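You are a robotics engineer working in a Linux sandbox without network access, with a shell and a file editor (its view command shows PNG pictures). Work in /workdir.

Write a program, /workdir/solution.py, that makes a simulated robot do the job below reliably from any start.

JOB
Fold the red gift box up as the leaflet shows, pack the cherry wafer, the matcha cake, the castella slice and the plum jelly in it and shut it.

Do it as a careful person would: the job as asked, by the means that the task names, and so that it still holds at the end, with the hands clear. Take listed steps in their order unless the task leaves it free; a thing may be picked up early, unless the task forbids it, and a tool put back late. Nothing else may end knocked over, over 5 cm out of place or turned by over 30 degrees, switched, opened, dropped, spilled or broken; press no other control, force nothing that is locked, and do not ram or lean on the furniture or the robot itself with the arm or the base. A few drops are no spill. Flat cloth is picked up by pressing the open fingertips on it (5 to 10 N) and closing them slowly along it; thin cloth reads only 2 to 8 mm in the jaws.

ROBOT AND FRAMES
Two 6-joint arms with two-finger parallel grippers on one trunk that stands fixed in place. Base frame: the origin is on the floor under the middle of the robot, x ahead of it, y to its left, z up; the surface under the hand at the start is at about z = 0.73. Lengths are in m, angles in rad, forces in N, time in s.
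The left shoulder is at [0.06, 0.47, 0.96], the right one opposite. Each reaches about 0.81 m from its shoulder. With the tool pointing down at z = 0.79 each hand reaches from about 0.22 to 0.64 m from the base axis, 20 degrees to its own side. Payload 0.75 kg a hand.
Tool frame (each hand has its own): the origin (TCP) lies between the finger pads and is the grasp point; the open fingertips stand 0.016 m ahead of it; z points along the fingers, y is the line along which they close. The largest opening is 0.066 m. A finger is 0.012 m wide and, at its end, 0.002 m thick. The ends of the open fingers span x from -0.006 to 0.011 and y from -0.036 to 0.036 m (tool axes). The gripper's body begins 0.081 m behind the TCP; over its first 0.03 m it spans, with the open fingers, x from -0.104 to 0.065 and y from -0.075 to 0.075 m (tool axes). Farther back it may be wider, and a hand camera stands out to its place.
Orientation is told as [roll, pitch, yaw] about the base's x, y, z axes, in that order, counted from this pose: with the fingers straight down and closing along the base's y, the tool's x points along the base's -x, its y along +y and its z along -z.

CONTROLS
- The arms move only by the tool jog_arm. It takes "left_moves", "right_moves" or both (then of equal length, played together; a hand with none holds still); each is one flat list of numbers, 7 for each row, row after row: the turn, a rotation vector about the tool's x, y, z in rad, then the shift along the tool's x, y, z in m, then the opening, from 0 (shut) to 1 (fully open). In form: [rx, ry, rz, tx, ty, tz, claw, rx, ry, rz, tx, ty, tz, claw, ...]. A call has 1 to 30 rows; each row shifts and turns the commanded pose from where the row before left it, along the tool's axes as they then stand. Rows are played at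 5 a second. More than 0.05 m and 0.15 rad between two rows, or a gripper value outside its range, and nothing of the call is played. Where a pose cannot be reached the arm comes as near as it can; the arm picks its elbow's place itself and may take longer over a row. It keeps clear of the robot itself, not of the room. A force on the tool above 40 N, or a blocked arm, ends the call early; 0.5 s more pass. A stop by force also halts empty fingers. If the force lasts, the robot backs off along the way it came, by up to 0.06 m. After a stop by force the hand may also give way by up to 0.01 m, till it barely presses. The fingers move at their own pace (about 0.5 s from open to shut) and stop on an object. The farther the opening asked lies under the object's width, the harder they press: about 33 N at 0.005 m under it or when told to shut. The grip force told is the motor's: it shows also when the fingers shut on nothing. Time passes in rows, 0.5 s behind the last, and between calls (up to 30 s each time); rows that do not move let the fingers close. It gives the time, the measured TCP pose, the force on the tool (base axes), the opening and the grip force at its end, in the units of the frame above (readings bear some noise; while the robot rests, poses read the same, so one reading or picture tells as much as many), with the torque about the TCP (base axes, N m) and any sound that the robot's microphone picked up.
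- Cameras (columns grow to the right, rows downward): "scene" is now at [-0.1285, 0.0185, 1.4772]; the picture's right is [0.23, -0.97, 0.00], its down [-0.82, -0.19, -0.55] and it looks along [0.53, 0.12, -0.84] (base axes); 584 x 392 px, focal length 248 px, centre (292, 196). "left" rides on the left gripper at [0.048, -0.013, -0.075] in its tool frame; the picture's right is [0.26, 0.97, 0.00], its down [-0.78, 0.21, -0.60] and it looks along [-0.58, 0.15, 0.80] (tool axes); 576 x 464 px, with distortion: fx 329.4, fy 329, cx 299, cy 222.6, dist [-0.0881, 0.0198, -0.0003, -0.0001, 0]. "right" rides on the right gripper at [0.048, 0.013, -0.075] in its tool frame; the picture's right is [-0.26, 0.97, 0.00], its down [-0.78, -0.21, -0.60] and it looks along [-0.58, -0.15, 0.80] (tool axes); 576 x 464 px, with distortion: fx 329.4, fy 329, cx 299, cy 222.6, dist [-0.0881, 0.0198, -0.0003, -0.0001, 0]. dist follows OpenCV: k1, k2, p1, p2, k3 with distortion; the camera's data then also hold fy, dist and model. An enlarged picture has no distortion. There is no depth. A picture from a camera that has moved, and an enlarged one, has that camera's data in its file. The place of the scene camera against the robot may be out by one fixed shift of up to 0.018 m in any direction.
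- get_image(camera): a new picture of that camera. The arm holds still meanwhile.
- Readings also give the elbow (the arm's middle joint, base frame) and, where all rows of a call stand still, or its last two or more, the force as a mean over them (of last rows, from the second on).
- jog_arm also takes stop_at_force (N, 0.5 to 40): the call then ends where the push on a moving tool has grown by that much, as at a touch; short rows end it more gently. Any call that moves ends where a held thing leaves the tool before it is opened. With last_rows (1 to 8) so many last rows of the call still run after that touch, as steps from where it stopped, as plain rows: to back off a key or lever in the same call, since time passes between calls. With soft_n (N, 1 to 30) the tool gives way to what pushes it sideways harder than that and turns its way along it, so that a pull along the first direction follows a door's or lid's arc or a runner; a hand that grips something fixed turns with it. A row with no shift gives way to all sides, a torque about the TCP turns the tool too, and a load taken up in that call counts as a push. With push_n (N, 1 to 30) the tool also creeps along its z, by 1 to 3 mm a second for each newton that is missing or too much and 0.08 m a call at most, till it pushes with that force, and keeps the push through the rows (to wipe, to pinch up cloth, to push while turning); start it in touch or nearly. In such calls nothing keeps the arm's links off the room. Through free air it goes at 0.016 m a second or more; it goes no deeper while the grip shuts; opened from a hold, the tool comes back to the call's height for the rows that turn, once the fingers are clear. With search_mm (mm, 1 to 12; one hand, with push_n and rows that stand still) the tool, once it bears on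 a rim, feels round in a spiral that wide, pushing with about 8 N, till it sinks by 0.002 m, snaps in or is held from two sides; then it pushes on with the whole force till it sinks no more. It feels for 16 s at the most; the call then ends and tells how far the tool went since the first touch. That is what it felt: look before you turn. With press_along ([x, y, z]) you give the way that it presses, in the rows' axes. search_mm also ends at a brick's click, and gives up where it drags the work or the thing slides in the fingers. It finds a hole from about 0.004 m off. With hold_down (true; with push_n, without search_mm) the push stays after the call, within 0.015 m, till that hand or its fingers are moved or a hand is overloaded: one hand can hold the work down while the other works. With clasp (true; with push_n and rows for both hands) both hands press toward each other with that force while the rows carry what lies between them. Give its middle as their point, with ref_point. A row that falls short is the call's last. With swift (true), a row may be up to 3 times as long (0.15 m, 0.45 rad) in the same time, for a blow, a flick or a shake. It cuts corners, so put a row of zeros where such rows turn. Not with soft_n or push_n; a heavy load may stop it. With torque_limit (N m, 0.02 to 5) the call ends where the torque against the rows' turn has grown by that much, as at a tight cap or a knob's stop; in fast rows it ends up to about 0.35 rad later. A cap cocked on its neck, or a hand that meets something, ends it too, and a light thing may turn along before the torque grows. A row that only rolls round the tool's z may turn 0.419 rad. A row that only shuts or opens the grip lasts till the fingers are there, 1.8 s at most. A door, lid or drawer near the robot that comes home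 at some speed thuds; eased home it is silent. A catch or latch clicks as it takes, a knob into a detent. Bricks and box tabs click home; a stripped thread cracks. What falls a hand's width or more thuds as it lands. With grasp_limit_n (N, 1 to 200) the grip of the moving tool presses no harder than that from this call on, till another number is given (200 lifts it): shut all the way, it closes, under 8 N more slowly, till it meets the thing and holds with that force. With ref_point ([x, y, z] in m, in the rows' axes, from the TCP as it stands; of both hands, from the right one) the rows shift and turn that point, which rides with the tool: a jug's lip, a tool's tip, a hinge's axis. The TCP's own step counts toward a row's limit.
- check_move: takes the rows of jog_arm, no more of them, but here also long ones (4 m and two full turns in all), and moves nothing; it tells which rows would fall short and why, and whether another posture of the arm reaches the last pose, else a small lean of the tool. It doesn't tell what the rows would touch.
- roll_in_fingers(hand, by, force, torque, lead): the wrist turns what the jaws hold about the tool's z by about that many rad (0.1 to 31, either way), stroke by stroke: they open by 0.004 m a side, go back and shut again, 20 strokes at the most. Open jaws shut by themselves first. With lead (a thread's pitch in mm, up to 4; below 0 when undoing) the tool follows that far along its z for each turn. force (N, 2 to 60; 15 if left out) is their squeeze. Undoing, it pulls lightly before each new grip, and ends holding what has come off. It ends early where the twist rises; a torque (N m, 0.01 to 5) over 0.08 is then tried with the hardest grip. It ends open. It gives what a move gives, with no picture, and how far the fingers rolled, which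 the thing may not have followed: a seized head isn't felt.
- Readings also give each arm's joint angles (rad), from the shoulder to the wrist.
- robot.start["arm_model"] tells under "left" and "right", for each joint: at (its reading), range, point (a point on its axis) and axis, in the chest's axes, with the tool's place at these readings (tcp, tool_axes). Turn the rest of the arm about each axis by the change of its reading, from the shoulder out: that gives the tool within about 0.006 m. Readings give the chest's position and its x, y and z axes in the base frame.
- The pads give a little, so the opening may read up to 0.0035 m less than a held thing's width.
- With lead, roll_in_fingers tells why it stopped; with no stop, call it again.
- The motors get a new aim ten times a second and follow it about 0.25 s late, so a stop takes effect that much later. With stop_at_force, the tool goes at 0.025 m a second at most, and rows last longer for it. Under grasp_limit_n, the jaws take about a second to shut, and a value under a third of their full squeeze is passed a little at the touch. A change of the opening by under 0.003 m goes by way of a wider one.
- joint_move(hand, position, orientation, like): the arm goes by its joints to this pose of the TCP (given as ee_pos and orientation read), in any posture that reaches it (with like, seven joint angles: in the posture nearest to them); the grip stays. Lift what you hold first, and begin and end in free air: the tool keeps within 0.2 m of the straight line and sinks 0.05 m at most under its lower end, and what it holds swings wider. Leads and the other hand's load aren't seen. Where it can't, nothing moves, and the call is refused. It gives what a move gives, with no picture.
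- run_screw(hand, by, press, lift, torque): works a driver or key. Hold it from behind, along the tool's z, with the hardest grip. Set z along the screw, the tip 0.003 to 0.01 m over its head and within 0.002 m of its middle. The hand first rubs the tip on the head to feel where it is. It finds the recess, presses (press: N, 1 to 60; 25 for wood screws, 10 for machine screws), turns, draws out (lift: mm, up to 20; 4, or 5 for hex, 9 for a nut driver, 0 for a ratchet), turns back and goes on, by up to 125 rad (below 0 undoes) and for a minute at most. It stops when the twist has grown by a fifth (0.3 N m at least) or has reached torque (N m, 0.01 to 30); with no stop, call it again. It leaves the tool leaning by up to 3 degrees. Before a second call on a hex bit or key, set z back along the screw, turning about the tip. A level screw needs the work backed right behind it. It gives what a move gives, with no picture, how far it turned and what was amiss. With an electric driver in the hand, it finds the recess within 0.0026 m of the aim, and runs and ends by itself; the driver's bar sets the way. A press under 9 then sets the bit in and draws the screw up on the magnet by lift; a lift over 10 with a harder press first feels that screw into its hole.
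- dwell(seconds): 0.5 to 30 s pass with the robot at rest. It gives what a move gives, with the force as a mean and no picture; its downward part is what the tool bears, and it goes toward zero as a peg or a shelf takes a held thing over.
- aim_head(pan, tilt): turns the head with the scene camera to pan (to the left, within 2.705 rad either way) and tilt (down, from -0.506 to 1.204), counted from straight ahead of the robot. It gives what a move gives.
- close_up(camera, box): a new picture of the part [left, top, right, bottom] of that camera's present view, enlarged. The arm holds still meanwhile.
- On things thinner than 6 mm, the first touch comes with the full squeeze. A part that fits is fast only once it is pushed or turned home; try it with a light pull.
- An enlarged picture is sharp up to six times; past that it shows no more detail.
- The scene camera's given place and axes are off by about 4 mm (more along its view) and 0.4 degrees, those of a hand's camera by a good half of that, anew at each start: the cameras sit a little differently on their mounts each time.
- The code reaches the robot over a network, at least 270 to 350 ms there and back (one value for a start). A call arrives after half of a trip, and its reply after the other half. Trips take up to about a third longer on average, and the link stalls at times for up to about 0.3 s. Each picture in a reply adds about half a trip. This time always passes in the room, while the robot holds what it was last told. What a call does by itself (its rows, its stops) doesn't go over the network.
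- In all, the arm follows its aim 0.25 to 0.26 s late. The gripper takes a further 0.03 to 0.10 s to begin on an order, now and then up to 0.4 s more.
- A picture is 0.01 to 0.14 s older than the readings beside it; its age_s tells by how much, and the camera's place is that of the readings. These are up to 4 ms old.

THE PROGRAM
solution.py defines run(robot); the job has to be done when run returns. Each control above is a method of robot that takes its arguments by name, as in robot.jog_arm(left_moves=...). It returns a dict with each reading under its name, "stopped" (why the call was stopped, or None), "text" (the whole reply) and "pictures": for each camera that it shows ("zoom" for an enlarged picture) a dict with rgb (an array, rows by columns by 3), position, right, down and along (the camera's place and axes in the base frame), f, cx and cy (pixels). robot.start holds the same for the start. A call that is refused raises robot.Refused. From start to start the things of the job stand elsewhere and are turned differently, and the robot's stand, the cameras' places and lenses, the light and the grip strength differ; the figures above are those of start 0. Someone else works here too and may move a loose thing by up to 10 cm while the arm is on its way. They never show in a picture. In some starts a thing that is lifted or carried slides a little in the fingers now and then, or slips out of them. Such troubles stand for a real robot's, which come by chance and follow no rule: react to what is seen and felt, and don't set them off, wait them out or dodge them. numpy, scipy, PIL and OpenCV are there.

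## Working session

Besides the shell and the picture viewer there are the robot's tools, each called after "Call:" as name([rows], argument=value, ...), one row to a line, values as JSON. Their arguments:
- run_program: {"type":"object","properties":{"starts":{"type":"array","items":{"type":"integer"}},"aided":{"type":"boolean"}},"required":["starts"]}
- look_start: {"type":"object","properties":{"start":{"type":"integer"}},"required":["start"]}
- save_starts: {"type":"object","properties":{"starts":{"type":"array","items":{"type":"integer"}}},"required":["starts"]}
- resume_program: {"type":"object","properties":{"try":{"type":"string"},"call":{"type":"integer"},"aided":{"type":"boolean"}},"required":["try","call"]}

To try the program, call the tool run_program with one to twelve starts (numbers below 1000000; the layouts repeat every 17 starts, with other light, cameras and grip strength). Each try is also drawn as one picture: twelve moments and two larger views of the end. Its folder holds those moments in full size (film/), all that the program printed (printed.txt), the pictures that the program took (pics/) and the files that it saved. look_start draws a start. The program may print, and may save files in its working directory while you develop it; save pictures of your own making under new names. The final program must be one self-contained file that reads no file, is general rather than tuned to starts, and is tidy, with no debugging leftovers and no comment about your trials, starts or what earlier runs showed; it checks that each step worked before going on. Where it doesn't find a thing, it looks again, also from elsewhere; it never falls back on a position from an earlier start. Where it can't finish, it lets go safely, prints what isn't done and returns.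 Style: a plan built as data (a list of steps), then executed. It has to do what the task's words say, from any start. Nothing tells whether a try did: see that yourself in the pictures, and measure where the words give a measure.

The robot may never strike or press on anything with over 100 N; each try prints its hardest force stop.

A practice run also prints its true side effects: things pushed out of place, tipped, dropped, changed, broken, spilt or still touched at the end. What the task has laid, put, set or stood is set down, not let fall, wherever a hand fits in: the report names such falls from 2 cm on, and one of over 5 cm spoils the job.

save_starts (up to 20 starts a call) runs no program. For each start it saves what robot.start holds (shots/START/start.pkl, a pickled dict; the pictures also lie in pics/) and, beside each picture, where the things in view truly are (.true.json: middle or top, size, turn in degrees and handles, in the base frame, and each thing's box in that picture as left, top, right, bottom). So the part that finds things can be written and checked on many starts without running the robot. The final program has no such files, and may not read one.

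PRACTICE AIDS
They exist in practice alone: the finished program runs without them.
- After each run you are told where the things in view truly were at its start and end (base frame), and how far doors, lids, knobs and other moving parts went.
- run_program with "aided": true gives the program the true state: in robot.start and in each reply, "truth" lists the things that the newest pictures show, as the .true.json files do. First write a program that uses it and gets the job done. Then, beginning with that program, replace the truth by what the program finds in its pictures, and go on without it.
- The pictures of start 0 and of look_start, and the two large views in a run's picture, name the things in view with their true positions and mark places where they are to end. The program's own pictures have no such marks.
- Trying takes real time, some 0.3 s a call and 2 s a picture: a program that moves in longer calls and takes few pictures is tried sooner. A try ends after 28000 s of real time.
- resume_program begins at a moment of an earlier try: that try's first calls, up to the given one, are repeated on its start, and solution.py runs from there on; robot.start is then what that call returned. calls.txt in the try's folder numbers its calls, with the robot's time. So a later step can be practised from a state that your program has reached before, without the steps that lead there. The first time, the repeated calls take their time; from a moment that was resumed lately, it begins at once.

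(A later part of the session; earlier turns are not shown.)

```bash
cd /workdir; ls; wc -l src/*.py exp.py; cat src/a_geometry.py src/b_arm.py
```

```text
__pycache__
dev.py
exp.py
fit0.py
fit1.py
fit2.py
geo0.py
kin.py
pics
pr.sh
reach.py
room6.pkl
runs
servo.py
servo2.py
shots
solution.py
src
start0
tipcal.py
tipcal2.py
tipcal3.py
tipcal4.py
   85 src/a_geometry.py
  336 src/b_arm.py
  194 src/c_vision.py
   92 src/d_calibrate.py
  118 src/e_robot.py
   82 src/f_box.py
  130 src/g_ways.py
  113 src/h_plan.py
  122 src/i_work.py
  190 src/j_steps.py
  122 exp.py
 1584 total
import re
from itertools import product

import cv2
import numpy as np
from scipy.ndimage import map_coordinates
from scipy.spatial.distance import cdist
from scipy.spatial.transform import Rotation

MM = 0.001
TABLE = 0.730                       # height of the table top
CARD = 3 * MM                       # thickness of the card
UP = np.array([0.0, 0.0, 1.0])
HANDS = ("left", "right")
OTHER = dict(zip(HANDS, HANDS[::-1]))
SIDE = {"left": 1, "right": -1}


class Trouble(Exception):
    """A step could not be done."""


# ---------------------------------------------------------------- geometry

def vec(*a):
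    return np.array(a, float)


def unit(v):
    v = np.asarray(v, float)
    return v / np.linalg.norm(v)


def turn(v):
    """Rotation matrix of a rotation vector."""
    return cv2.Rodrigues(np.asarray(v, float))[0]


def turns(axis, angles):
    """Rotation matrices about one axis by many angles."""
    k, angles = np.cross(np.eye(3), axis), np.asarray(angles)[..., None, None]
    return np.eye(3) + np.sin(angles) * k + (1 - np.cos(angles)) * (k @ k)


def turn_of(m):
    """Rotation vector of a rotation matrix."""
    return Rotation.from_matrix(m).as_rotvec()


def axes(z, y):
    """Tool axes with the fingers along z, closing as nearly along y as can be."""
    z = unit(z)
    y = unit(np.asarray(y, float) - z * (z @ np.asarray(y, float)))
    return np.stack([np.cross(y, z), y, z], 1)


def sind(a):
    return np.sin(np.radians(a))


def cosd(a):
    return np.cos(np.radians(a))


def wrap(a, period=2 * np.pi):
    return (a + period / 2) % period - period / 2


def excess(value, easy, hard):
    """A cost that is 0 up to the easy value and 1 at the hard one."""
    return np.maximum((value - easy) / (hard - easy), 0) ** 2


def solve(residual, x, step, rounds=4):
    """Gauss-Newton least squares; gives the solution and its information matrix."""
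    x = np.array(x, float)
    step = np.broadcast_to(step, x.shape)
    for _ in range(rounds):
        r = residual(x)
        jac = np.stack([(residual(x + d) - r) / s for d, s in zip(np.diag(step), step)], 1)
        x = x - np.linalg.lstsq(jac, r, rcond=None)[0]
    return x, jac.T @ jac


DOWNWARD = axes(-UP, (0, 1, 0))
from a_geometry import *  # DEV
# -------------------------------------------------------------------- arms

JOINTS = [0, 1, 3, 4, 5, 6]                             # the model's third joint is fixed
STIFFNESS = vec(43, 265, 227, 10, 37, 10)               # N m / rad of the joint servos
FRICTION = vec(5.0, 1.7, 3.5, 3.0, 1.7, 3.0) * 1e-3     # rad of lag without load
LOAD_FRICTION = 1.9e-3                                  # further rad of lag for each N m
SAG = 3.25e-3                                           # rad for each N m of weight
TIP = vec(0.003, 0, 0.016)                              # middle of the fingers' ends, tool axes
WRIST = vec(0, 0, 0.2)                                  # from the wrist to the TCP, tool axes
REACH = 0.58                                            # of the wrist from the shoulder, with the elbow still bent
JAW = 0.066                                             # widest opening
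ROW = 0.2                                               # seconds


class Way:
    """A waypoint: where the tool's point `at` is to be, the tool's axes, its opening and the force to bear there."""

    def __init__(self, p, rot, gap=0.0, force=(0, 0, 0), speed=0.15, at=TIP):
        self.p, self.rot, self.gap, self.at = np.array(p, float), rot, gap, at
        self.force, self.speed = np.array(force, float), speed

    def but(self, shift=0.0, **changes):
        fields = dict(p=self.p + shift, rot=self.rot, gap=self.gap, force=self.force, speed=self.speed, at=self.at)
        return Way(**{**fields, **changes})

    def backed(self):
        """The waypoint a little up and back from this one, by which the hand comes and goes."""
        return self.but(0.035 * unit(UP - self.rot[:, 2]), force=np.zeros(3), speed=0.15)

    def turned(self, pivot, spin):
        return self.but(p=pivot + turn(spin) @ (self.p - pivot), rot=turn(spin) @ self.rot)

    def towards(self, other, s):
        return Way(self.p + s * (other.p - self.p),
                   turn(s * turn_of(other.rot @ self.rot.T)) @ self.rot,
                   self.gap + s * (other.gap - self.gap),
                   self.force + s * (other.force - self.force), other.speed,
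                   self.at + s * (other.at - self.at))

    def rows_to(self, other):
        here = self.p + self.rot @ (other.at - self.at)
        need = max(np.linalg.norm(other.p - here) / (other.speed * ROW),
                   np.linalg.norm(turn_of(other.rot @ self.rot.T)) / 0.11,
                   np.linalg.norm(other.force - self.force) / 3.0,
                   abs(other.gap - self.gap) / 0.02)
        return max(1, int(np.ceil(need - 1e-6)))


def in_rows(last, paths):
    """The waypoints of each row that leads the hands, in step, from their last waypoints along their paths."""
    fine = {name: [] for name in paths}
    for k in range(max(map(len, paths.values()))):
        goal = {name: path[min(k, len(path) - 1)] for name, path in paths.items()}
        n = max(last[name].rows_to(goal[name]) for name in paths)
        for name in paths:
            fine[name] += [last[name].towards(goal[name], (i + 1) / n) for i in range(n)]
        last = goal
    return fine


def poses(path):
    """TCP places and tool axes along a path, closely enough spaced to follow the wrist."""
    ways = list(path[:1])
    for a, b in zip(path, path[1:]):
        n = int(np.linalg.norm(turn_of(b.rot @ a.rot.T)) / 0.25) + 1
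        ways += [a.towards(b, (k + 1) / n) for k in range(n)]
    return np.array([w.p - w.rot @ w.at for w in ways]), np.array([w.rot for w in ways])


class Arm:
    """One arm: its chain, its calibration, and commands that make up for friction and sag."""

    def __init__(self, start, name):
        model, chest = start["arm_model"][name], np.array(start["chest position"])
        self.name, self.side = name, SIDE[name]
        self.zero = np.array(model["at"])[JOINTS]
        self.limits = np.array(model["range"])[JOINTS]
        self.points = np.array(model["point"])[JOINTS] + chest
        self.hinges = np.array([unit(a) for a in np.array(model["axis"])[JOINTS]])
        self.tcp = np.array(model["tcp"]) + chest
        self.tool = Rotation.from_matrix(np.array(model["tool_axes"]).T).as_matrix()
        self.shoulder = self.points[1]
        self.straight = self.chain(np.zeros(6))
        self.error = np.zeros(17)       # joint zeros, base shift, camera shift, camera turn, base tilt
        self.read(start)
        self.mount = None               # the hand camera's told pose in tool axes
        self.settle(*self.chain(self.q)[:2], self.width)

    def chain(self, q):
        """TCP, tool axes, Jacobian and joint places at these joint angles."""
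        rot, shift, places, hinges = np.eye(3), np.zeros(3), [], []
        for hinge, point, angle in zip(self.hinges, self.points, q - self.zero):
            places.append(rot @ point + shift)
            hinges.append(rot @ hinge)
            step = turn(hinge * angle)
            shift = shift + rot @ (point - step @ point)
            rot = rot @ step
        tcp, places, hinges = rot @ self.tcp + shift, np.array(places), np.array(hinges)
        return tcp, rot @ self.tool, np.vstack([np.cross(hinges, tcp - places).T, hinges.T]), places

    def invert(self, tcp, rot, q):
        """Joint angles near q for a pose, and by how much they miss it."""
        weight = vec(1, 1, 1, 0.2, 0.2, 0.2)
        for _ in range(60):
            p, r, jac, _ = self.chain(q)
            miss = weight * np.r_[tcp - p, turn_of(rot @ r.T)]
            if np.abs(miss).max() < 2e-5:
                break
            jac = jac * weight[:, None]
            step = jac.T @ np.linalg.solve(jac @ jac.T + 1e-5 * np.eye(6), miss)
            q = np.clip(q + step * min(1.0, 0.3 / np.abs(step).max()), *self.limits.T)
        return q, np.linalg.norm(miss)

    def postures(self, tcp, rot):
        """Joint angles along paths of tool poses (the last axis before the vectors runs along a path).

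        Gives them for the wrist bent either way, with how ill each path suits the arm (over 1 is doubtful)."""
        _, tool, jac, at = self.straight
        upper, fore, hinges = at[2] - at[1], at[4] - at[2], jac[3:].T
        ahead = np.cross(hinges[1], UP)
        wrist = tcp - rot @ WRIST - self.shoulder - self.error[6:9]
        a, b, far = np.linalg.norm(upper), np.linalg.norm(fore), np.linalg.norm(wrist, axis=-1)
        span, rise = np.clip(far, 0.05, a + b - 1e-4), np.arcsin(wrist[..., 2] / far)
        pitch = np.arctan2(upper[2], upper @ ahead) - rise - np.arccos((a * a + span ** 2 - b * b) / (2 * a * span))
        droop = np.arctan2(fore[2], fore @ ahead) - rise + np.arccos((b * b + span ** 2 - a * a) / (2 * b * span))
        swing = np.arctan2(np.cross(ahead, wrist) @ hinges[0], wrist @ ahead)
        basis = np.stack([hinges[3], hinges[4], np.cross(hinges[3], hinges[4])], 1)
        m = basis.T @ turns(hinges[1], -droop) @ turns(hinges[0], -swing) @ rot @ tool.T @ basis
        q = np.stack([swing, pitch, droop - pitch, np.arctan2(m[..., 1, 0], -m[..., 2, 0]),
                      np.arccos(np.clip(m[..., 0, 0], -1, 1)),
                      np.arctan2(m[..., 0, 1], m[..., 0, 2]) * np.sign(hinges[3] @ hinges[5])], -1)
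        crossed = np.abs(wrap(np.diff(q[..., 3], prepend=q[..., :1, 3]))) > np.pi / 2     # the wrist passes straight
        flipped = (np.cumsum(crossed, -1) % 2 == 1)[..., None]
        other = q * (1, 1, 1, 1, -1, 1) + (0, 0, 0, np.pi, 0, np.pi)
        q = np.unwrap(np.stack([np.where(flipped, other, q), np.where(flipped, q, other)]), axis=-2)
        middle = (q.max(-2, keepdims=True) + q.min(-2, keepdims=True)) / 2
        q = q + wrap(middle) - middle - self.error[:6]
        room = np.minimum(q - self.limits[:, 0], self.limits[:, 1] - q).min(-1)
        strain = (excess(far, REACH - 0.03, REACH) + excess(np.abs(q[..., 4]), 0.6, 0.25) + excess(room, 0.35, 0.12)
                  + 0.2 * excess(np.abs(q[..., 3]), 1.2, 2.4))
        return q, strain.max(-1)

    def posture(self, path):
        """The best joint angles to begin a path with."""
        q, strain = self.postures(*poses(path))
        starts = q[strain.argsort(), 0]
        for start in starts[:2 * (strain.min() > 1)]:
            try:
                self.track(in_rows({self.name: path[0]}, {self.name: path})[self.name], start)
                return start
            except Trouble:
                continue
        return starts[0]

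    def elbow(self, q):
        _, _, jac, at = self.straight
        return self.shoulder + turns(jac[3:, 0], q[..., 0]) @ turns(jac[3:, 1], q[..., 1]) @ (at[2] - at[1])

    def weight_torque(self, q):
        tcp, rot, jac, at = self.chain(q)
        masses = vec(0, 0.8, 0.35, 0.4, 0.12, 0.45)
        centres = np.array([at[0], (at[1] + at[2]) / 2, 0.4 * at[2] + 0.6 * at[3], (at[3] + at[4]) / 2,
                            (at[4] + at[5]) / 2, tcp - rot @ vec(0.005, 0, 0.1)])
        return np.array([jac[3:, j] @ np.cross(masses[j:] @ (centres[j:] - at[j]), -9.81 * UP)
                         for j in range(6)])

    def read(self, reply):
        rot = Rotation.from_euler("xyz", reply[self.name + "_orientation"]).as_matrix() @ DOWNWARD
        self.q = self.invert(np.array(reply[self.name + "_ee_pos"]), rot,
                             np.array(reply[self.name + "_joint angles"])[JOINTS])[0]
        self.width = reply[self.name + "_width"]
        self.felt = np.array(reply[self.name + "_ft_force"])

    def read_camera(self, place, rot):
        """Joint angles from the camera pose told with a picture, which is newer than the last reading."""
        if self.mount is None:
            tcp, tool = self.chain(self.q)[:2]
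            self.mount = (tool.T @ (place - tcp), tool.T @ rot)
        tool = rot @ self.mount[1].T
        self.q = self.invert(place - tool @ self.mount[0], tool, self.q)[0]

    def settle(self, tcp, rot, gap):
        """Take this commanded pose as the one that the next rows start from."""
        self.command, self.aim, self.sense = (tcp, rot), self.q, np.zeros(6)
        self.way, self.adrift = Way(*self.tip(), gap), False

    def true_tool(self, q, error=None):
        error = self.error if error is None else error
        tcp, rot = self.chain(q + error[:6])[:2]
        tilt = turn((*error[15:], 0))
        return self.shoulder + tilt @ (tcp - self.shoulder) + error[6:9], tilt @ rot

    def tip(self, at=TIP):
        """Where a point of the tool truly is, and the tool's true axes."""
        tcp, rot = self.true_tool(self.q)
        return tcp + rot @ at, rot

    def borne(self):
        """The force that the tool bears, judged by how far it lags behind its waypoint."""
        _, rot, jac, _ = self.chain(self.q)
        lever = jac[:3] + np.cross(jac[3:].T, rot @ self.way.at).T
        return self.way.force + np.linalg.solve(lever / STIFFNESS @ lever.T, self.way.p - self.tip(self.way.at)[0])

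    def joints_for(self, way, near, rounds=25):
        """Joint angles near `near` for a waypoint, and by how much the fingertips miss it.

        With the wrist nearly straight or the arm stretched, the tool's axes give way before its tip does."""
        weight = vec(1, 1, 1, 0.02, 0.02, 0.02)
        damping = vec(0.002, 0.002, 0.002, 0.004, 0.001, 0.001)
        low, high = self.limits[:, 0] + 0.04, self.limits[:, 1] - 0.04
        low[2] = 0.55
        q, tilt = np.array(near, float), turn((*self.error[15:], 0))
        aim, aim_rot = self.shoulder + tilt.T @ (way.p - self.error[6:9] - self.shoulder), tilt.T @ way.rot
        for _ in range(rounds + 2):
            tcp, rot, jac, _ = self.chain(q + self.error[:6])
            miss = np.r_[aim - tcp - rot @ way.at, turn_of(aim_rot @ rot.T)]
            jac[:3] += np.cross(jac[3:].T, rot @ way.at).T
            jac = jac * weight[:, None]
            for _ in range(2):
                step = np.linalg.solve(jac.T @ jac + np.diag(damping ** 2), jac.T @ (weight * miss))
                jac = jac * ~((q <= low) & (step < 0) | (q >= high) & (step > 0))
            q = np.clip(q + step * min(1.0, 0.3 / (np.abs(step).max() + 1e-9)), low, high)
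            if np.abs(step).max() < 2e-4:
                break
        return q, np.linalg.norm(miss[:3]), np.linalg.norm(miss[3:])

    def track(self, ways, q):
        """Joint angles along closely spaced waypoints, from q on."""
        steps = []
        for way in ways:
            q, miss, askew = self.joints_for(way, q, 3)
            if miss > 4 * MM or askew > 0.3:
                raise Trouble("the %s hand cannot reach %s" % (self.name, np.round(way.p, 3)))
            steps.append((way, q))
        return steps

    def sweep(self, path):
        """Waypoints and joint angles that take the fingertips straight to a path's start, the wrist turning evenly."""
        goal = path[0]
        end, miss, _ = self.joints_for(goal, self.posture(path))
        if miss > 4 * MM:
            raise Trouble("the %s hand cannot reach %s" % (self.name, np.round(goal.p, 3)))
        here, change = self.way.but(p=self.way.p + self.way.rot @ (goal.at - self.way.at), at=goal.at), end - self.aim
        count = int(max(np.linalg.norm(goal.p - here.p) / 0.038, np.linalg.norm(change[3:]) / 0.115,
                        np.linalg.norm(turn_of(goal.rot @ here.rot.T)) / 0.1)) + 2
        steps = []
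        for s in np.linspace(0, 1, count + 1)[1:]:
            way, q = here.towards(goal, s), self.aim + s * change
            for _ in range(6):
                tcp, rot = self.true_tool(q)
                jac = self.chain(q)[2][:3, :3]
                q[:3] += np.linalg.solve(jac.T @ jac + 1e-3 * np.eye(3), jac.T @ (way.p - tcp - rot @ way.at))
                q[2] = max(q[2], 0.55)
            steps.append((way.but(rot=rot), q))
        return steps + [(goal, end)]

    def row(self, way, q):
        """The jog row that brings the arm to these joint angles while it bears the waypoint's force."""
        self.sense = np.clip(self.sense + (q - self.aim) / 1e-3, -1, 1)
        self.aim, self.way = q, way
        _, rot, jac, _ = self.chain(q)
        push = jac.T @ np.r_[way.force, np.cross(rot @ way.at, way.force)]
        weight = self.weight_torque(q)
        lead = self.sense * (FRICTION + LOAD_FRICTION * np.abs(weight)) - SAG * weight + push / STIFFNESS
        tcp, rot = self.chain(np.clip(q + lead, *self.limits.T))[:2]
        last_tcp, last_rot = self.command
        spin, shift = turn_of(last_rot.T @ rot), last_rot.T @ (tcp - last_tcp)
        spin *= min(1.0, 0.148 / (np.linalg.norm(spin) + 1e-9))
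        shift *= min(1.0, 0.049 / (np.linalg.norm(shift) + 1e-9))
        self.command = (last_tcp + last_rot @ shift, last_rot @ turn(spin))
        return [float(a) for a in (*spin, *shift, np.clip(way.gap / JAW, 0, 1))]


class Hands:
    """Both arms, moved along waypoints."""

    def __init__(self, robot):
        self.robot = robot
        self.arms = {name: Arm(robot.start, name) for name in HANDS}
        self.heard = ""

    def __getitem__(self, name):
        return self.arms[name]

    def take(self, reply):
        for arm in self.arms.values():
            arm.read(reply)
        self.heard += " ".join(line for line in reply["text"].splitlines() if "sound" in line)
        self.reply = reply
        return reply

    def move(self, paths, **options):
        """Follow a list of waypoints with each hand named; equally long lists run in step."""
        paths = {name: [path] if isinstance(path, Way) else list(path) for name, path in paths.items()}
        fine = in_rows({name: self[name].way for name in paths}, paths)
        return self.play({name: self[name].track(ways, self[name].aim) for name, ways in fine.items()}, **options)

    def play(self, steps, carrying=False, **options):
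        """Send equally long lists of waypoints and joint angles to the robot.

        Card that slides off the fingers ends a call too; unless something is being carried, the move goes on."""
        done, count = 0, len(next(iter(steps.values())))
        while done < count:
            rows = {name + "_moves": [a for step in steps[name][done:done + 30] for a in self[name].row(*step)]
                    for name in steps}
            reply = self.take(self.robot.jog_arm(**rows, **options))
            fault = reply["stopped"] or next((key for key in reply if "out of reach" in key), None)
            if not fault:
                done += 30
                continue
            print('FAULT', reply[fault] if fault in reply else fault)  # DEV
            for name in steps:
                arm = self[name]
                arm.settle(*arm.chain(arm.q)[:2], arm.width)
                arm.adrift = not reply["stopped"]
            row = re.search(r"row (\d+)", fault)
            if carrying or not row or "left the tool" not in fault:
                raise Trouble("a move ended early (%s)" % fault)
            done += int(row.group(1))
            if done >= count:
                return self.move({name: steps[name][-1][0] for name in steps})

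    def swing(self, name, path):
        """Go through free air to the start of a path, in the posture that suits the path."""
        return self.play({name: self[name].sweep(path)})

    def jump(self, name, way):
        """Go by the joints to a waypoint in free air; the robot's command is known afterwards."""
        arm = self[name]
        q = arm.joints_for(way, arm.posture([way]))[0]
        tcp, rot = arm.chain(q)[:2]
        self.take(self.robot.joint_move(
            hand=name, position=tcp.tolist(), like=np.insert(q, 2, 0.0).tolist(),
            orientation=Rotation.from_matrix(rot @ DOWNWARD).as_euler("xyz").tolist()))
        arm.settle(tcp, rot, arm.way.gap)
```

```bash
cd /workdir; cat src/f_box.py src/g_ways.py
```

```text
from e_robot import *  # DEV
# ----------------------------------------------------------------- the box

def both(half):
    """A symmetric outline from its half with positive u."""
    return half + [(-u, v) for u, v in half[::-1]]


# Each panel of the flat blank: its parent, a point of its crease, the way out from there, and its outline (mm).
PANELS = {
    "floor": (None, (0, 0), (0, 0), both([(91.6, -81.7), (91.6, 81.6)])),
    "front wall": ("floor", (0, -81.7), (0, -1), both([(92.5, -81.7), (93.4, -130)])),
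    "wall top": ("front wall", (0, -130), (0, -1), both([(89.3, -130), (88.9, -136.5)])),
    "inner wall": ("wall top", (0, -136.5), (0, -1), both([(88.9, -136.5), (86.3, -183.2)])),
    "back wall": ("floor", (0, 81.6), (0, 1), both([(91.7, 81.6), (91.7, 129.4)])),
    "lid": ("back wall", (0, 129.4), (0, 1), both([(87.9, 129.4), (87.9, 282.6)])),
    "flap": ("lid", (0, 282.6), (0, 1), both([(82.4, 282.6), (70.8, 323.3)])),
}
for _side, _s in (("near", -1), ("far", 1)):
    for _name, _parent, _point, _out, _outline in (
            ("side", "floor", (91.6, 0), (1, 0), [(91.6, -79), (139.9, -79), (139.9, 79), (91.6, 79)]),
            ("front ear", _side + " side", (91.6, -78.2), (0, -1),
             [(95.2, -78.2), (95.2, -138.6), (128.1, -138.6), (138, -118.5), (138, -78.2)]),
            ("back ear", _side + " side", (91.6, 78.2), (0, 1),
             [(95.1, 78.2), (95.1, 134.1), (127.9, 134.1), (138, 113.9), (138, 78.2)]),
            ("wing", "lid", (87, 220), (1, 0),
             [(87, 276.7), (127.3, 261.1), (127.3, 180.3), (118.7, 163.3), (108.6, 148.7), (99.6, 140.4),
              (87, 136.7)])):
        PANELS[_side + " " + _name] = (_parent, (_s * _point[0], _point[1]), (_s * _out[0], _out[1]),
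                                       [(_s * u, v) for u, v in _outline])


class Box:
    """The box as it lies: the floor's place and the angle of each crease (degrees).

    The lid lies to the robot's left (side 1) or right (side -1). Places are told as if it lay to the left, and u runs
    away from the robot, so that both cases read the same."""

    def __init__(self, side, place, angles=None):
        self.side, self.place = side, np.array(place, float)
        self.angles = dict.fromkeys(PANELS, 0.0) if angles is None else dict(angles)
        self.front_hand, self.lid_hand = HANDS[::-side]
        self.basis = turn(UP * place[2]) * vec(1, side, 1)[:, None]
        self.origin = vec(place[0], side * place[1], TABLE)

    def at(self, place):
        return Box(self.side, place, self.angles)

    def bent(self, changes):
        return Box(self.side, self.place, {**self.angles, **changes})

    def point(self, u, v, z=0.0):
        return self.origin + self.basis @ vec(u, v, z) * MM

    def tipped(self, way, v, angle):
        """A waypoint after turning about the line across the box at v; over 0 degrees the box's front end rises."""
        return way.turned(self.point(0, v), np.cross(self.basis[:, 2], self.basis[:, 1]) * np.radians(angle))

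    def frame(self, name):
        """Rotation and shift that take a panel's flat points (m, from the card's middle plane) to the base frame."""
        parent, point, out, _ = PANELS[name]
        if parent is None:
            return self.basis, self.origin + UP * CARD / 2
        rot, shift = self.frame(parent)
        pivot, step = vec(*point, 0) * MM, turn(vec(out[1], -out[0], 0) * np.radians(self.angles[name]))
        return rot @ step, shift + rot @ (pivot - step @ pivot)

    def pinch(self, name, at, heading, facing=1):
        """Shut jaws on a panel: their ends at a point of the flat blank, pointing along a heading in it."""
        rot, shift = self.frame(name)
        z, x = rot @ unit((*heading, 0)), facing * rot @ unit((heading[1], -heading[0], 0))
        return Way(rot @ vec(*at, 0) * MM + shift, np.stack([x, np.cross(z, x), z], 1), speed=0.08)

    def rim(self):
        """Points along the edges of all panels."""
        outlines = [self.outline(name) for name in PANELS]
        return np.concatenate([o + s * (np.roll(o, 1, 0) - o) for o in outlines for s in (0, 1 / 3, 2 / 3)])

    def outline(self, name, face=0.0):
        rot, shift = self.frame(name)
        flat = np.array(PANELS[name][3]) * MM
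        return np.c_[flat, np.full(len(flat), face * CARD / 2)] @ rot.T + shift
from f_box import *  # DEV
# ------------------------------------------------- the ways of the fingers

WIDTH = {"side": 48.3, "wing": 40.3, "flap": 40.7, "wall": 46.7}     # mm, from a panel's crease to its free edge
SPAN = 183.2                                                        # mm between the sides' creases
DEPTH = 18                                                          # mm of a panel that the jaws take
SCOOP = 48                                                          # degrees at which the jaws take a lying panel


class Crease:
    """A crease that lies on the table, as one hand works on it.

    Places are in mm: inward from the crease, along it from the spot worked at, and up from the table."""

    def __init__(self, box, name, hand, spot=0.0, along=1, lean=30):
        _, point, out, _ = PANELS[name]
        run = np.abs(vec(out[1], out[0], 0))
        self.name, self.hand, self.lean = name, hand, lean
        self.origin = box.point(*(vec(*point, 0) + spot * run))
        self.basis = box.basis @ np.stack([-vec(*out, 0), along * run, UP], 1)
        self.width = WIDTH[name.split()[-1]]
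        self.stem = 54.8 if name == "front wall" else 0.0        # the panels between the crease and the last one

    def axes(self, x, z):
        x, z = self.basis @ x, self.basis @ z
        return np.stack([x, np.cross(z, x), z], 1)

    def upright(self, angle):
        """Tool axes in the plane of the panel when it stands at this angle."""
        out, along = vec(-cosd(angle), 0, sind(angle)), vec(0, 1, 0)
        return self.axes(-along * cosd(self.lean) - out * sind(self.lean),
                         along * sind(self.lean) - out * cosd(self.lean))

    def way(self, inward, up, rot, gap=0.0, finger=0, along=0.0, push=0.0, down=0.0, speed=0.06, x=TIP[0]):
        """A waypoint for the end of the outer finger (-1), the inner one (1) or their middle (0); gap in mm."""
        sense = finger * np.sign(rot[:, 1] @ self.basis[:, 0])
        return Way(self.origin + self.basis @ vec(inward, along, up) * MM, rot, gap * MM,
                   self.basis @ vec(push, 0, -down), speed, vec(x, sense * gap * MM / 2, TIP[2]))

    def heave(self, top, push=5.0):
        """The outer fingertip presses on a flat side's edge and so swings the blank up about the other side's crease."""
        def way(out, up, angle=0.0, push=0.0, down=0.0, speed=0.03):
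            x, radius = unit((0.12, -1, -0.05)), SPAN + self.width + out       # the corner that leads is the lower one
            rot = self.axes(x, unit(np.cross(x, vec(-cosd(10 - angle / 2), 0, -sind(10 - angle / 2)))))
            return self.way(SPAN - radius * cosd(angle), up + radius * sind(angle), rot, 66, -1,
                            push=push * cosd(angle), down=down + push * sind(angle), speed=speed, x=8.5 * MM)

        return [way(6, 40, speed=0.2), way(6, 8, speed=0.1), way(6, 0), way(6, 0, down=3), way(0, 0, push=push, down=3),
                way(0, 0, push=push, down=1.5), way(0, 0, push=push), way(0, 1, 3, push, -1)] + [
                    way(0, 1, a, push, -1, 0.06) for a in np.linspace(10, top, 5)]

    def slip_under(self, angle=0.0, depth=9.0, low=8.0):
        """The open jaws come down before the edge of a panel that is off the table, and pass round it."""
        edge, rot = -self.stem - self.width * cosd(angle), self.upright(SCOOP)
        low += 5 * abs(rot[2, 0])               # the finger's lower corner is to clear the table
        return [self.way(edge - 20, 70, rot, 66, -1, speed=0.2), self.way(edge - 14, low + 5, rot, 66, -1, speed=0.1),
                self.way(edge + depth, low, rot, 66, -1, speed=0.04)]

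    def scoop(self):
        """With the outer finger under its edge, the jaws shut on a flat panel and so bend it up."""
        under = self.slip_under()[-1]
        return [under, under.but(gap=0.016), self.holding(25, 0).but(rot=under.rot, speed=0.02),
                self.holding(SCOOP, 20).but(speed=0.03)]

    def lift(self, angle):
        """The outer finger carries the edge of a bent panel up along its arc, and the jaws shut on it."""
        return [self.way(11 * cosd(SCOOP) - self.width * cosd(a), self.width * sind(a) - 11 * sind(SCOOP),
                         self.upright(SCOOP), gap, -1, speed=0.04)
                for a, gap in zip(np.linspace(angle + 5, SCOOP - 3, 4), (66, 50, 34, 18))
                ] + [self.holding(SCOOP).but(speed=0.03)]

    def holding(self, angle, stem=None, gap=0.0):
        """The jaws on the last panel, which stands at this angle; the panels before it at the angle `stem`."""
        stem, r = angle if stem is None else stem, self.width - DEPTH
        return self.way(-self.stem * cosd(stem) - r * cosd(angle), 1.5 + self.stem * sind(stem) + r * sind(angle),
                        self.upright(angle), gap, speed=0.08)

    def bend(self, start, end):
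        return [self.holding(a) for a in np.linspace(start, end, int(abs(end - start) / 12) + 2)]

    def flatten(self, start, top):
        """The open jaws come down astride a standing panel, and the outer finger lays it over."""
        def way(a, off=0.0, up=0.0, load=0.0):
            tool, r = np.clip(a, 70, 100), self.width - 11
            edge = max(tool - a, 0) / 20        # until the panel leans inward, the finger bears on its edge
            a -= 6 * min(edge, 1)
            return self.way(-r * cosd(a) - 1.5 * sind(a) - off, 1.5 + r * sind(a) - 1.5 * cosd(a) + up,
                            self.upright(tool), 40, -1, push=load * sind(a), down=-load * cosd(a), speed=0.05)

        return [way(start, 14, 30).but(speed=0.15), way(start, 14)] + [
            way(a, load=1.5) for a in np.linspace(start, top, int((top - start) / 12) + 2)]

    def angle_under(self, point, rot):
        """The angle of a panel on which the finger's end at this point presses."""
        inward, up = (self.basis.T @ (point - self.origin))[::2] / MM
        return np.degrees(np.arctan2(up - 3 - 5 * abs(rot[2, 0]), -inward))

    def roll(self):
        """The inner finger rolls the inner wall over and down; towards the end the outer one backs the front wall."""
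        def way(front, top, inner, lean, gap=None):
            a = np.cumsum((front, top, inner))
            inward = -cosd(a) @ (48.3, 6.5, 32) - 1.5 * sind(a[2])
            up = 1.5 + sind(a) @ (48.3, 6.5, 32) - 1.5 * cosd(a[2])
            gap = inward + 1.5 + 48.3 * cosd(front) if gap is None else gap
            return self.way(inward, up, self.upright(90 - lean), gap, 1, speed=0.04)

        rot = self.upright(45)
        return [self.way(-85, 100, rot, speed=0.2), self.way(-75, 68, rot, speed=0.1), way(62, 0, 0, 45, 0),
                way(76, 2, 2, 45, 0), way(89, 8, 8, 45, 0), way(90, 22, 18, 38, 20), way(90, 40, 22, 28, 46),
                way(90, 58, 24, 20, 52), way(90, 72, 30, 12, 52), way(90, 86, 32, 4, 46)] + [
                    self.way(-1.5, up, self.upright(90), gap, -1, speed=0.03)
                    for gap, up in ((32, 29), (24, 29), (33, 27), (33, 21), (18, 21), (25, 20), (25, 13))]

    def squeeze(self, gap):
        """The jaws low on the doubled front wall."""
        return self.way(3.2, 13, self.upright(90), gap, speed=0.03)


def ear_ways(box, name, facing, start, end):
    """The jaws, from above on an ear, turn it from one angle to another."""
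    _, (u, v), _, _ = PANELS[name]
    return [box.bent({name: a}).pinch(name, (np.sign(u) * 121, v + np.sign(v) * 42), (-u, 0), facing)
            for a in np.linspace(start, end, int(abs(end - start) / 15) + 2)]


def pressing(box, u, v, lean, heading):
    """Fingertips on the card, leaning towards a heading (degrees from the box's u axis)."""
    towards = box.basis @ vec(cosd(heading), sind(heading), 0)
    return [Way(box.point(u, v, 5), axes(towards * sind(lean) - UP * cosd(lean), np.cross(UP, towards)), 0.03,
                speed=0.03)]
```

```bash
cd /workdir; cat src/h_plan.py src/i_work.py
```

```text
from g_ways import *  # DEV
# --------------------------------------------------- choosing how and where

# The gripper as balls: middles in tool axes and radii (mm).
BALLS = np.array([(-2, 0, -10, 14), (-5, 0, -35, 24), (-5, 0, -65, 30), (0, -55, -96, 23), (0, 0, -96, 30),
                  (0, 55, -96, 23), (55, 0, -72, 24), (-76, 0, -115, 33), (0, 0, -140, 40), (0, 0, -200, 35)]) * MM
FOREARM = 0.045
SLAB = (0.178, 0.845)       # the robot's own top plate ends at this x and lies under this z
# Places that the box may be slid to: x, y and yaw.
PLACES = np.array(list(product(np.arange(0.34, 0.49, 0.02), np.arange(-0.16, 0.11, 0.02),
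                               np.radians(np.arange(-35, 21, 5)))))


def balls(tcp, rot):
    """Middles of the balls that make up the gripper."""
    return tcp[..., None, :] + BALLS[:, :3] @ np.swapaxes(rot, -1, -2)


def body(arm, tcp, rot):
    """Middles and radii of the balls that make up a gripper and its forearm along a path."""
    hand = balls(tcp, rot)
    wrist, elbow = hand[:, -1:], arm.elbow(arm.postures(tcp, rot)[0][0])[:, None]
    middles = np.concatenate([hand, wrist + vec(0.15, 0.3, 0.5, 0.75)[:, None] * (elbow - wrist)], 1)
    return middles.reshape(-1, 3), np.tile(np.r_[BALLS[:, 3], [FOREARM] * 4], len(tcp))


def crowding(first, second):
    """How near two bodies come (over 1 is doubtful)."""
    return excess((cdist(first[0], second[0]) - first[1][:, None] - second[1]).min(), 0.035, 0.015)


class Move:
    """A hand's part in a step: build(box, *option) gives its path for each of some options."""

    def __init__(self, hand, build, *choices):
        self.hand, self.build, self.options = hand, build, list(product(*choices))
        self.option = self.options[0]

    def path(self, box):
        return self.build(box, *self.option)

    def trials(self, box):
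        """The tool poses of each option, with those of coming and going."""
        paths = (self.build(box, *option) for option in self.options)
        return [poses([path[0].backed(), *path, path[-1].backed()]) for path in paths]


class Planner(Bench):
    """Picks, for the moves of a step, their options and the box's place so that the arms work at ease."""

    def strain(self, name, tcp, rot):
        """How ill paths of tool poses suit an arm, the robot's own body and the table (over 1 is doubtful)."""
        middles = balls(tcp, rot)
        slab = (np.maximum(middles[..., 0] - SLAB[0], middles[..., 2] - SLAB[1]) - BALLS[:, 3]).min((-1, -2))
        table = (middles[..., 2] - TABLE - BALLS[:, 3])[..., 3:].min((-1, -2))
        things = self.room.gap(middles, BALLS[:, 3]).min((-1, -2))
        return (self.hands[name].postures(tcp, rot)[1].min(0) + excess(slab, 0.015, 0.002)
                + excess(table, 0.015, 0.004) + excess(things, 0.012, 0.002))

    def shifted(self, places):
        """Rotations and shifts that take the box from where it lies to each of some places."""
        side = self.box.side
        spins = turns(UP, side * (places[:, 2] - self.box.place[2]))
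        return spins, places * (1, side, 0) + TABLE * UP - spins @ self.box.origin

    def cramp(self, places):
        """How ill the box fits on the table at each of some places (over 1 is doubtful)."""
        spins, shifts = self.shifted(places)
        points = self.box.rim() @ np.swapaxes(spins, 1, 2) + shifts[:, None]
        lid = spins @ self.box.point(0, 200) + shifts
        return (excess(self.room.gap(points).min(1), 0.02, 0.008) + excess(points[..., 0].min(1), 0.2, 0.19)
                + excess(np.minimum(places[:, 0], lid[:, 0] + 0.02) - self.room.front, 0.08, 0.06))

    def weigh(self, moves, places, extra):
        """The least cost of some moves, with the place of the box and the options that give it."""
        spins, shifts = self.shifted(places)
        paths = [[(tcp @ np.swapaxes(spins, 1, 2) + shifts[:, None], spins[:, None] @ rot)
                  for tcp, rot in move.trials(self.box)] for move in moves]
        picks = np.array(list(product(*(range(len(own)) for own in paths))))
        total = extra + sum(np.array([self.strain(move.hand, *path) for path in own])[pick]
                            for move, own, pick in zip(moves, paths, picks.T))
        best = (np.inf, None, None)
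        for pick, place in zip(*np.unravel_index(np.argsort(total, None)[:1500], total.shape)):
            cost = total[pick, place]
            if cost >= best[0]:
                break
            if len(moves) > 1:
                cost += crowding(*(body(self.hands[move.hand], own[k][0][place], own[k][1][place])
                                   for move, own, k in zip(moves[:2], paths, picks[pick])))
            if cost < best[0]:
                best = (cost, places[place], [move.options[k] for move, k in zip(moves, picks[pick])])
        return best

    def choose(self, moves):
        """Give some moves their best options for the box where it lies; gives their cost."""
        cost, _, options = self.weigh(moves, self.box.place[None], 0.0)
        for move, option in zip(moves, options):
            move.option = option
        return cost

    def best_place(self, teams):
        """A place for the box that suits one of some teams of moves better than the present one, if there is any."""
        here = min(map(self.choose, teams))
        fit = self.cramp(PLACES)
        places, fit = PLACES[fit < 1.5], fit[fit < 1.5]
        if here < 0.7 or not len(places):
            return None
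        away = places - self.box.place
        fit += np.linalg.norm(away * (2, 2, 0.4), axis=1)
        fit += np.maximum(self.cramp(places - away / 2) - self.cramp(self.box.place[None]) - 1, 0)
        cost, place, _ = min((self.weigh(team, places, fit) for team in teams), key=lambda best: best[0])
        print('  place', round(here, 1), '->', round(cost, 1), np.round(place * (1, 1, 57.3), 3))  # DEV
        return place if cost < here - 0.5 else None
from h_plan import *  # DEV
# ---------------------------------------------------------------- handling

CLEAR = 0.86                # fingertips this high pass over the box and the trays
LEANS = (-30, -15, 0, 15, 30)
BOTH = (1, -1)
DRAG = 9.0                  # N with which the fingertips press on the blank to slide it


class Handler(Planner):
    """Holding, pinching and sliding the box."""

    def approach(self, name, path):
        """Swing a hand to above the start of a path."""
        self.leave(name)
        first = path[0]
        self.hands.swing(name, [first.but(p=vec(*first.p[:2], max(first.p[2], CLEAR - 0.03)), force=np.zeros(3)),
                                *path])

    def leave(self, name):
        """Take a hand up and out of the work."""
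        way = self.hands[name].way
        if way.p[2] < CLEAR - 0.035:
            free = way.but(force=np.zeros(3), speed=0.1)
            back = way.backed()
            self.hands.move({name: [free, back, back.but(p=vec(*back.p[:2], CLEAR - 0.03), speed=0.2)]})

    def rest(self, *names):
        for name in names:
            if np.linalg.norm(self.hands[name].way.p - self.rest_way(name).p) > 0.02:
                self.leave(name)
                self.hands.swing(name, [self.rest_way(name)])

    def holder(self, name, us, vs):
        """The move that holds the card down at one of some points."""
        headings = (-60, -30, 0) if name == self.box.lid_hand else (0, 30, 60)
        return Move(name, pressing, us, vs, (8, 22, 36), headings)

    def press(self, move, force):
        way = move.path(self.box)[0]
        if np.linalg.norm(way.p - self.hands[move.hand].way.p) < 0.01:
            return
        self.approach(move.hand, [way])
        self.hands.move({move.hand: [way.but(0.01 * UP, speed=0.2), way, way.but(force=-force * UP)]})

    def holds(self, name, thickness=CARD):
        """Whether the jaws lie flat on card of this thickness; if they sit askew they take a new grip."""
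        arm = self.hands[name]
        for _ in range(2):
            if arm.width < thickness + 0.7 * MM:
                break
            shut = arm.way.but(p=arm.way.p + arm.way.rot @ (TIP - arm.way.at), at=TIP)
            self.hands.move({name: [shut.but(gap=thickness + 0.014)] * 3 + [shut] * 2})
        return thickness - 2 * MM < arm.width < thickness + 0.7 * MM

    def seize(self, move, thickness=CARD):
        """Pinch the panel at the start of a move's path."""
        path = move.path(self.box)
        grip = path[0]
        wide = grip.but(gap=0.04)
        before = wide.backed()
        self.approach(move.hand, [before, *path])
        self.hands.move({move.hand: [before, wide, grip, grip]})
        if not self.holds(move.hand, thickness):
            raise Trouble("the %s hand did not get hold of the card" % move.hand)

    def let_go(self, name):
        way = self.hands[name].way
        self.hands.move({name: [way.but(gap=0.035)] * 2})
        self.leave(name)

    def slide(self, place):
        """Slide the box to a place by one of its standing sides."""
        def build(box, wall, spot, along, lean, hand):
            return [Crease(box.at(box.place + s * (place - box.place)), wall, hand, spot, along, lean)
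                    .holding(box.angles[wall]) for s in np.linspace(0, 1, 6)]

        walls = [wall for wall in ("near side", "far side") if self.box.angles[wall] > 35]
        moves = [Move(name, build, walls, (-40, 0, 40), BOTH, LEANS, [name]) for name in HANDS]
        move = min(moves, key=lambda move: self.choose([move]))
        print('  slide', move.option, round(self.choose([move]), 1))  # DEV
        self.seize(move)
        path = move.path(self.box)
        self.hands.move({move.hand: path + path[-1:]})
        self.box = self.box.at(place)
        self.let_go(move.hand)
        self.rest(move.hand)

    def drag(self, place):
        """Slide the flat blank to a place with both hands pressing on it."""
        start = self.box.place

        def build(box, u, v, lean, heading):
            return [pressing(box.at(start + s * (place - start)), u, v, lean, heading)[0].but(speed=0.06)
                    for s in np.linspace(0, 1, 5)]

        moves = [self.holder(self.box.front_hand, (-50, 0, 50), (-150, -100)),
                 self.holder(self.box.lid_hand, (-50, 0, 50), (150, 220))]
        for move in moves:
            move.build = build
        print('  drag', self.choose(moves), [m.option for m in moves])  # DEV
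        for move in moves:
            self.press(move, DRAG)
        paths = {move.hand: move.path(self.box) for move in moves}
        self.hands.move({name: [way.but(force=DRAG * (0.35 * unit(path[-1].p - path[0].p + 1e-9) - UP)) for way in path]
                         + [path[-1].but(force=-DRAG * UP)] for name, path in paths.items()})
        self.box = self.box.at(place)
        self.st('dragged', *HANDS)  # DEV
        self.rest(*HANDS)

    def stage(self, *teams):
        """Bring the box to where one of some teams of moves has it easy; gives that team, with its options chosen."""
        for _ in range(2):
            place = self.best_place(teams)
            if place is None:
                break
            self.rest(*HANDS)
            (self.slide if self.box.angles["near side"] > 35 else self.drag)(place)
            self.locate()
        team = min(teams, key=self.choose)
        print('  staged', round(self.choose(team), 1), [m.option for m in team])  # DEV
        return team
```

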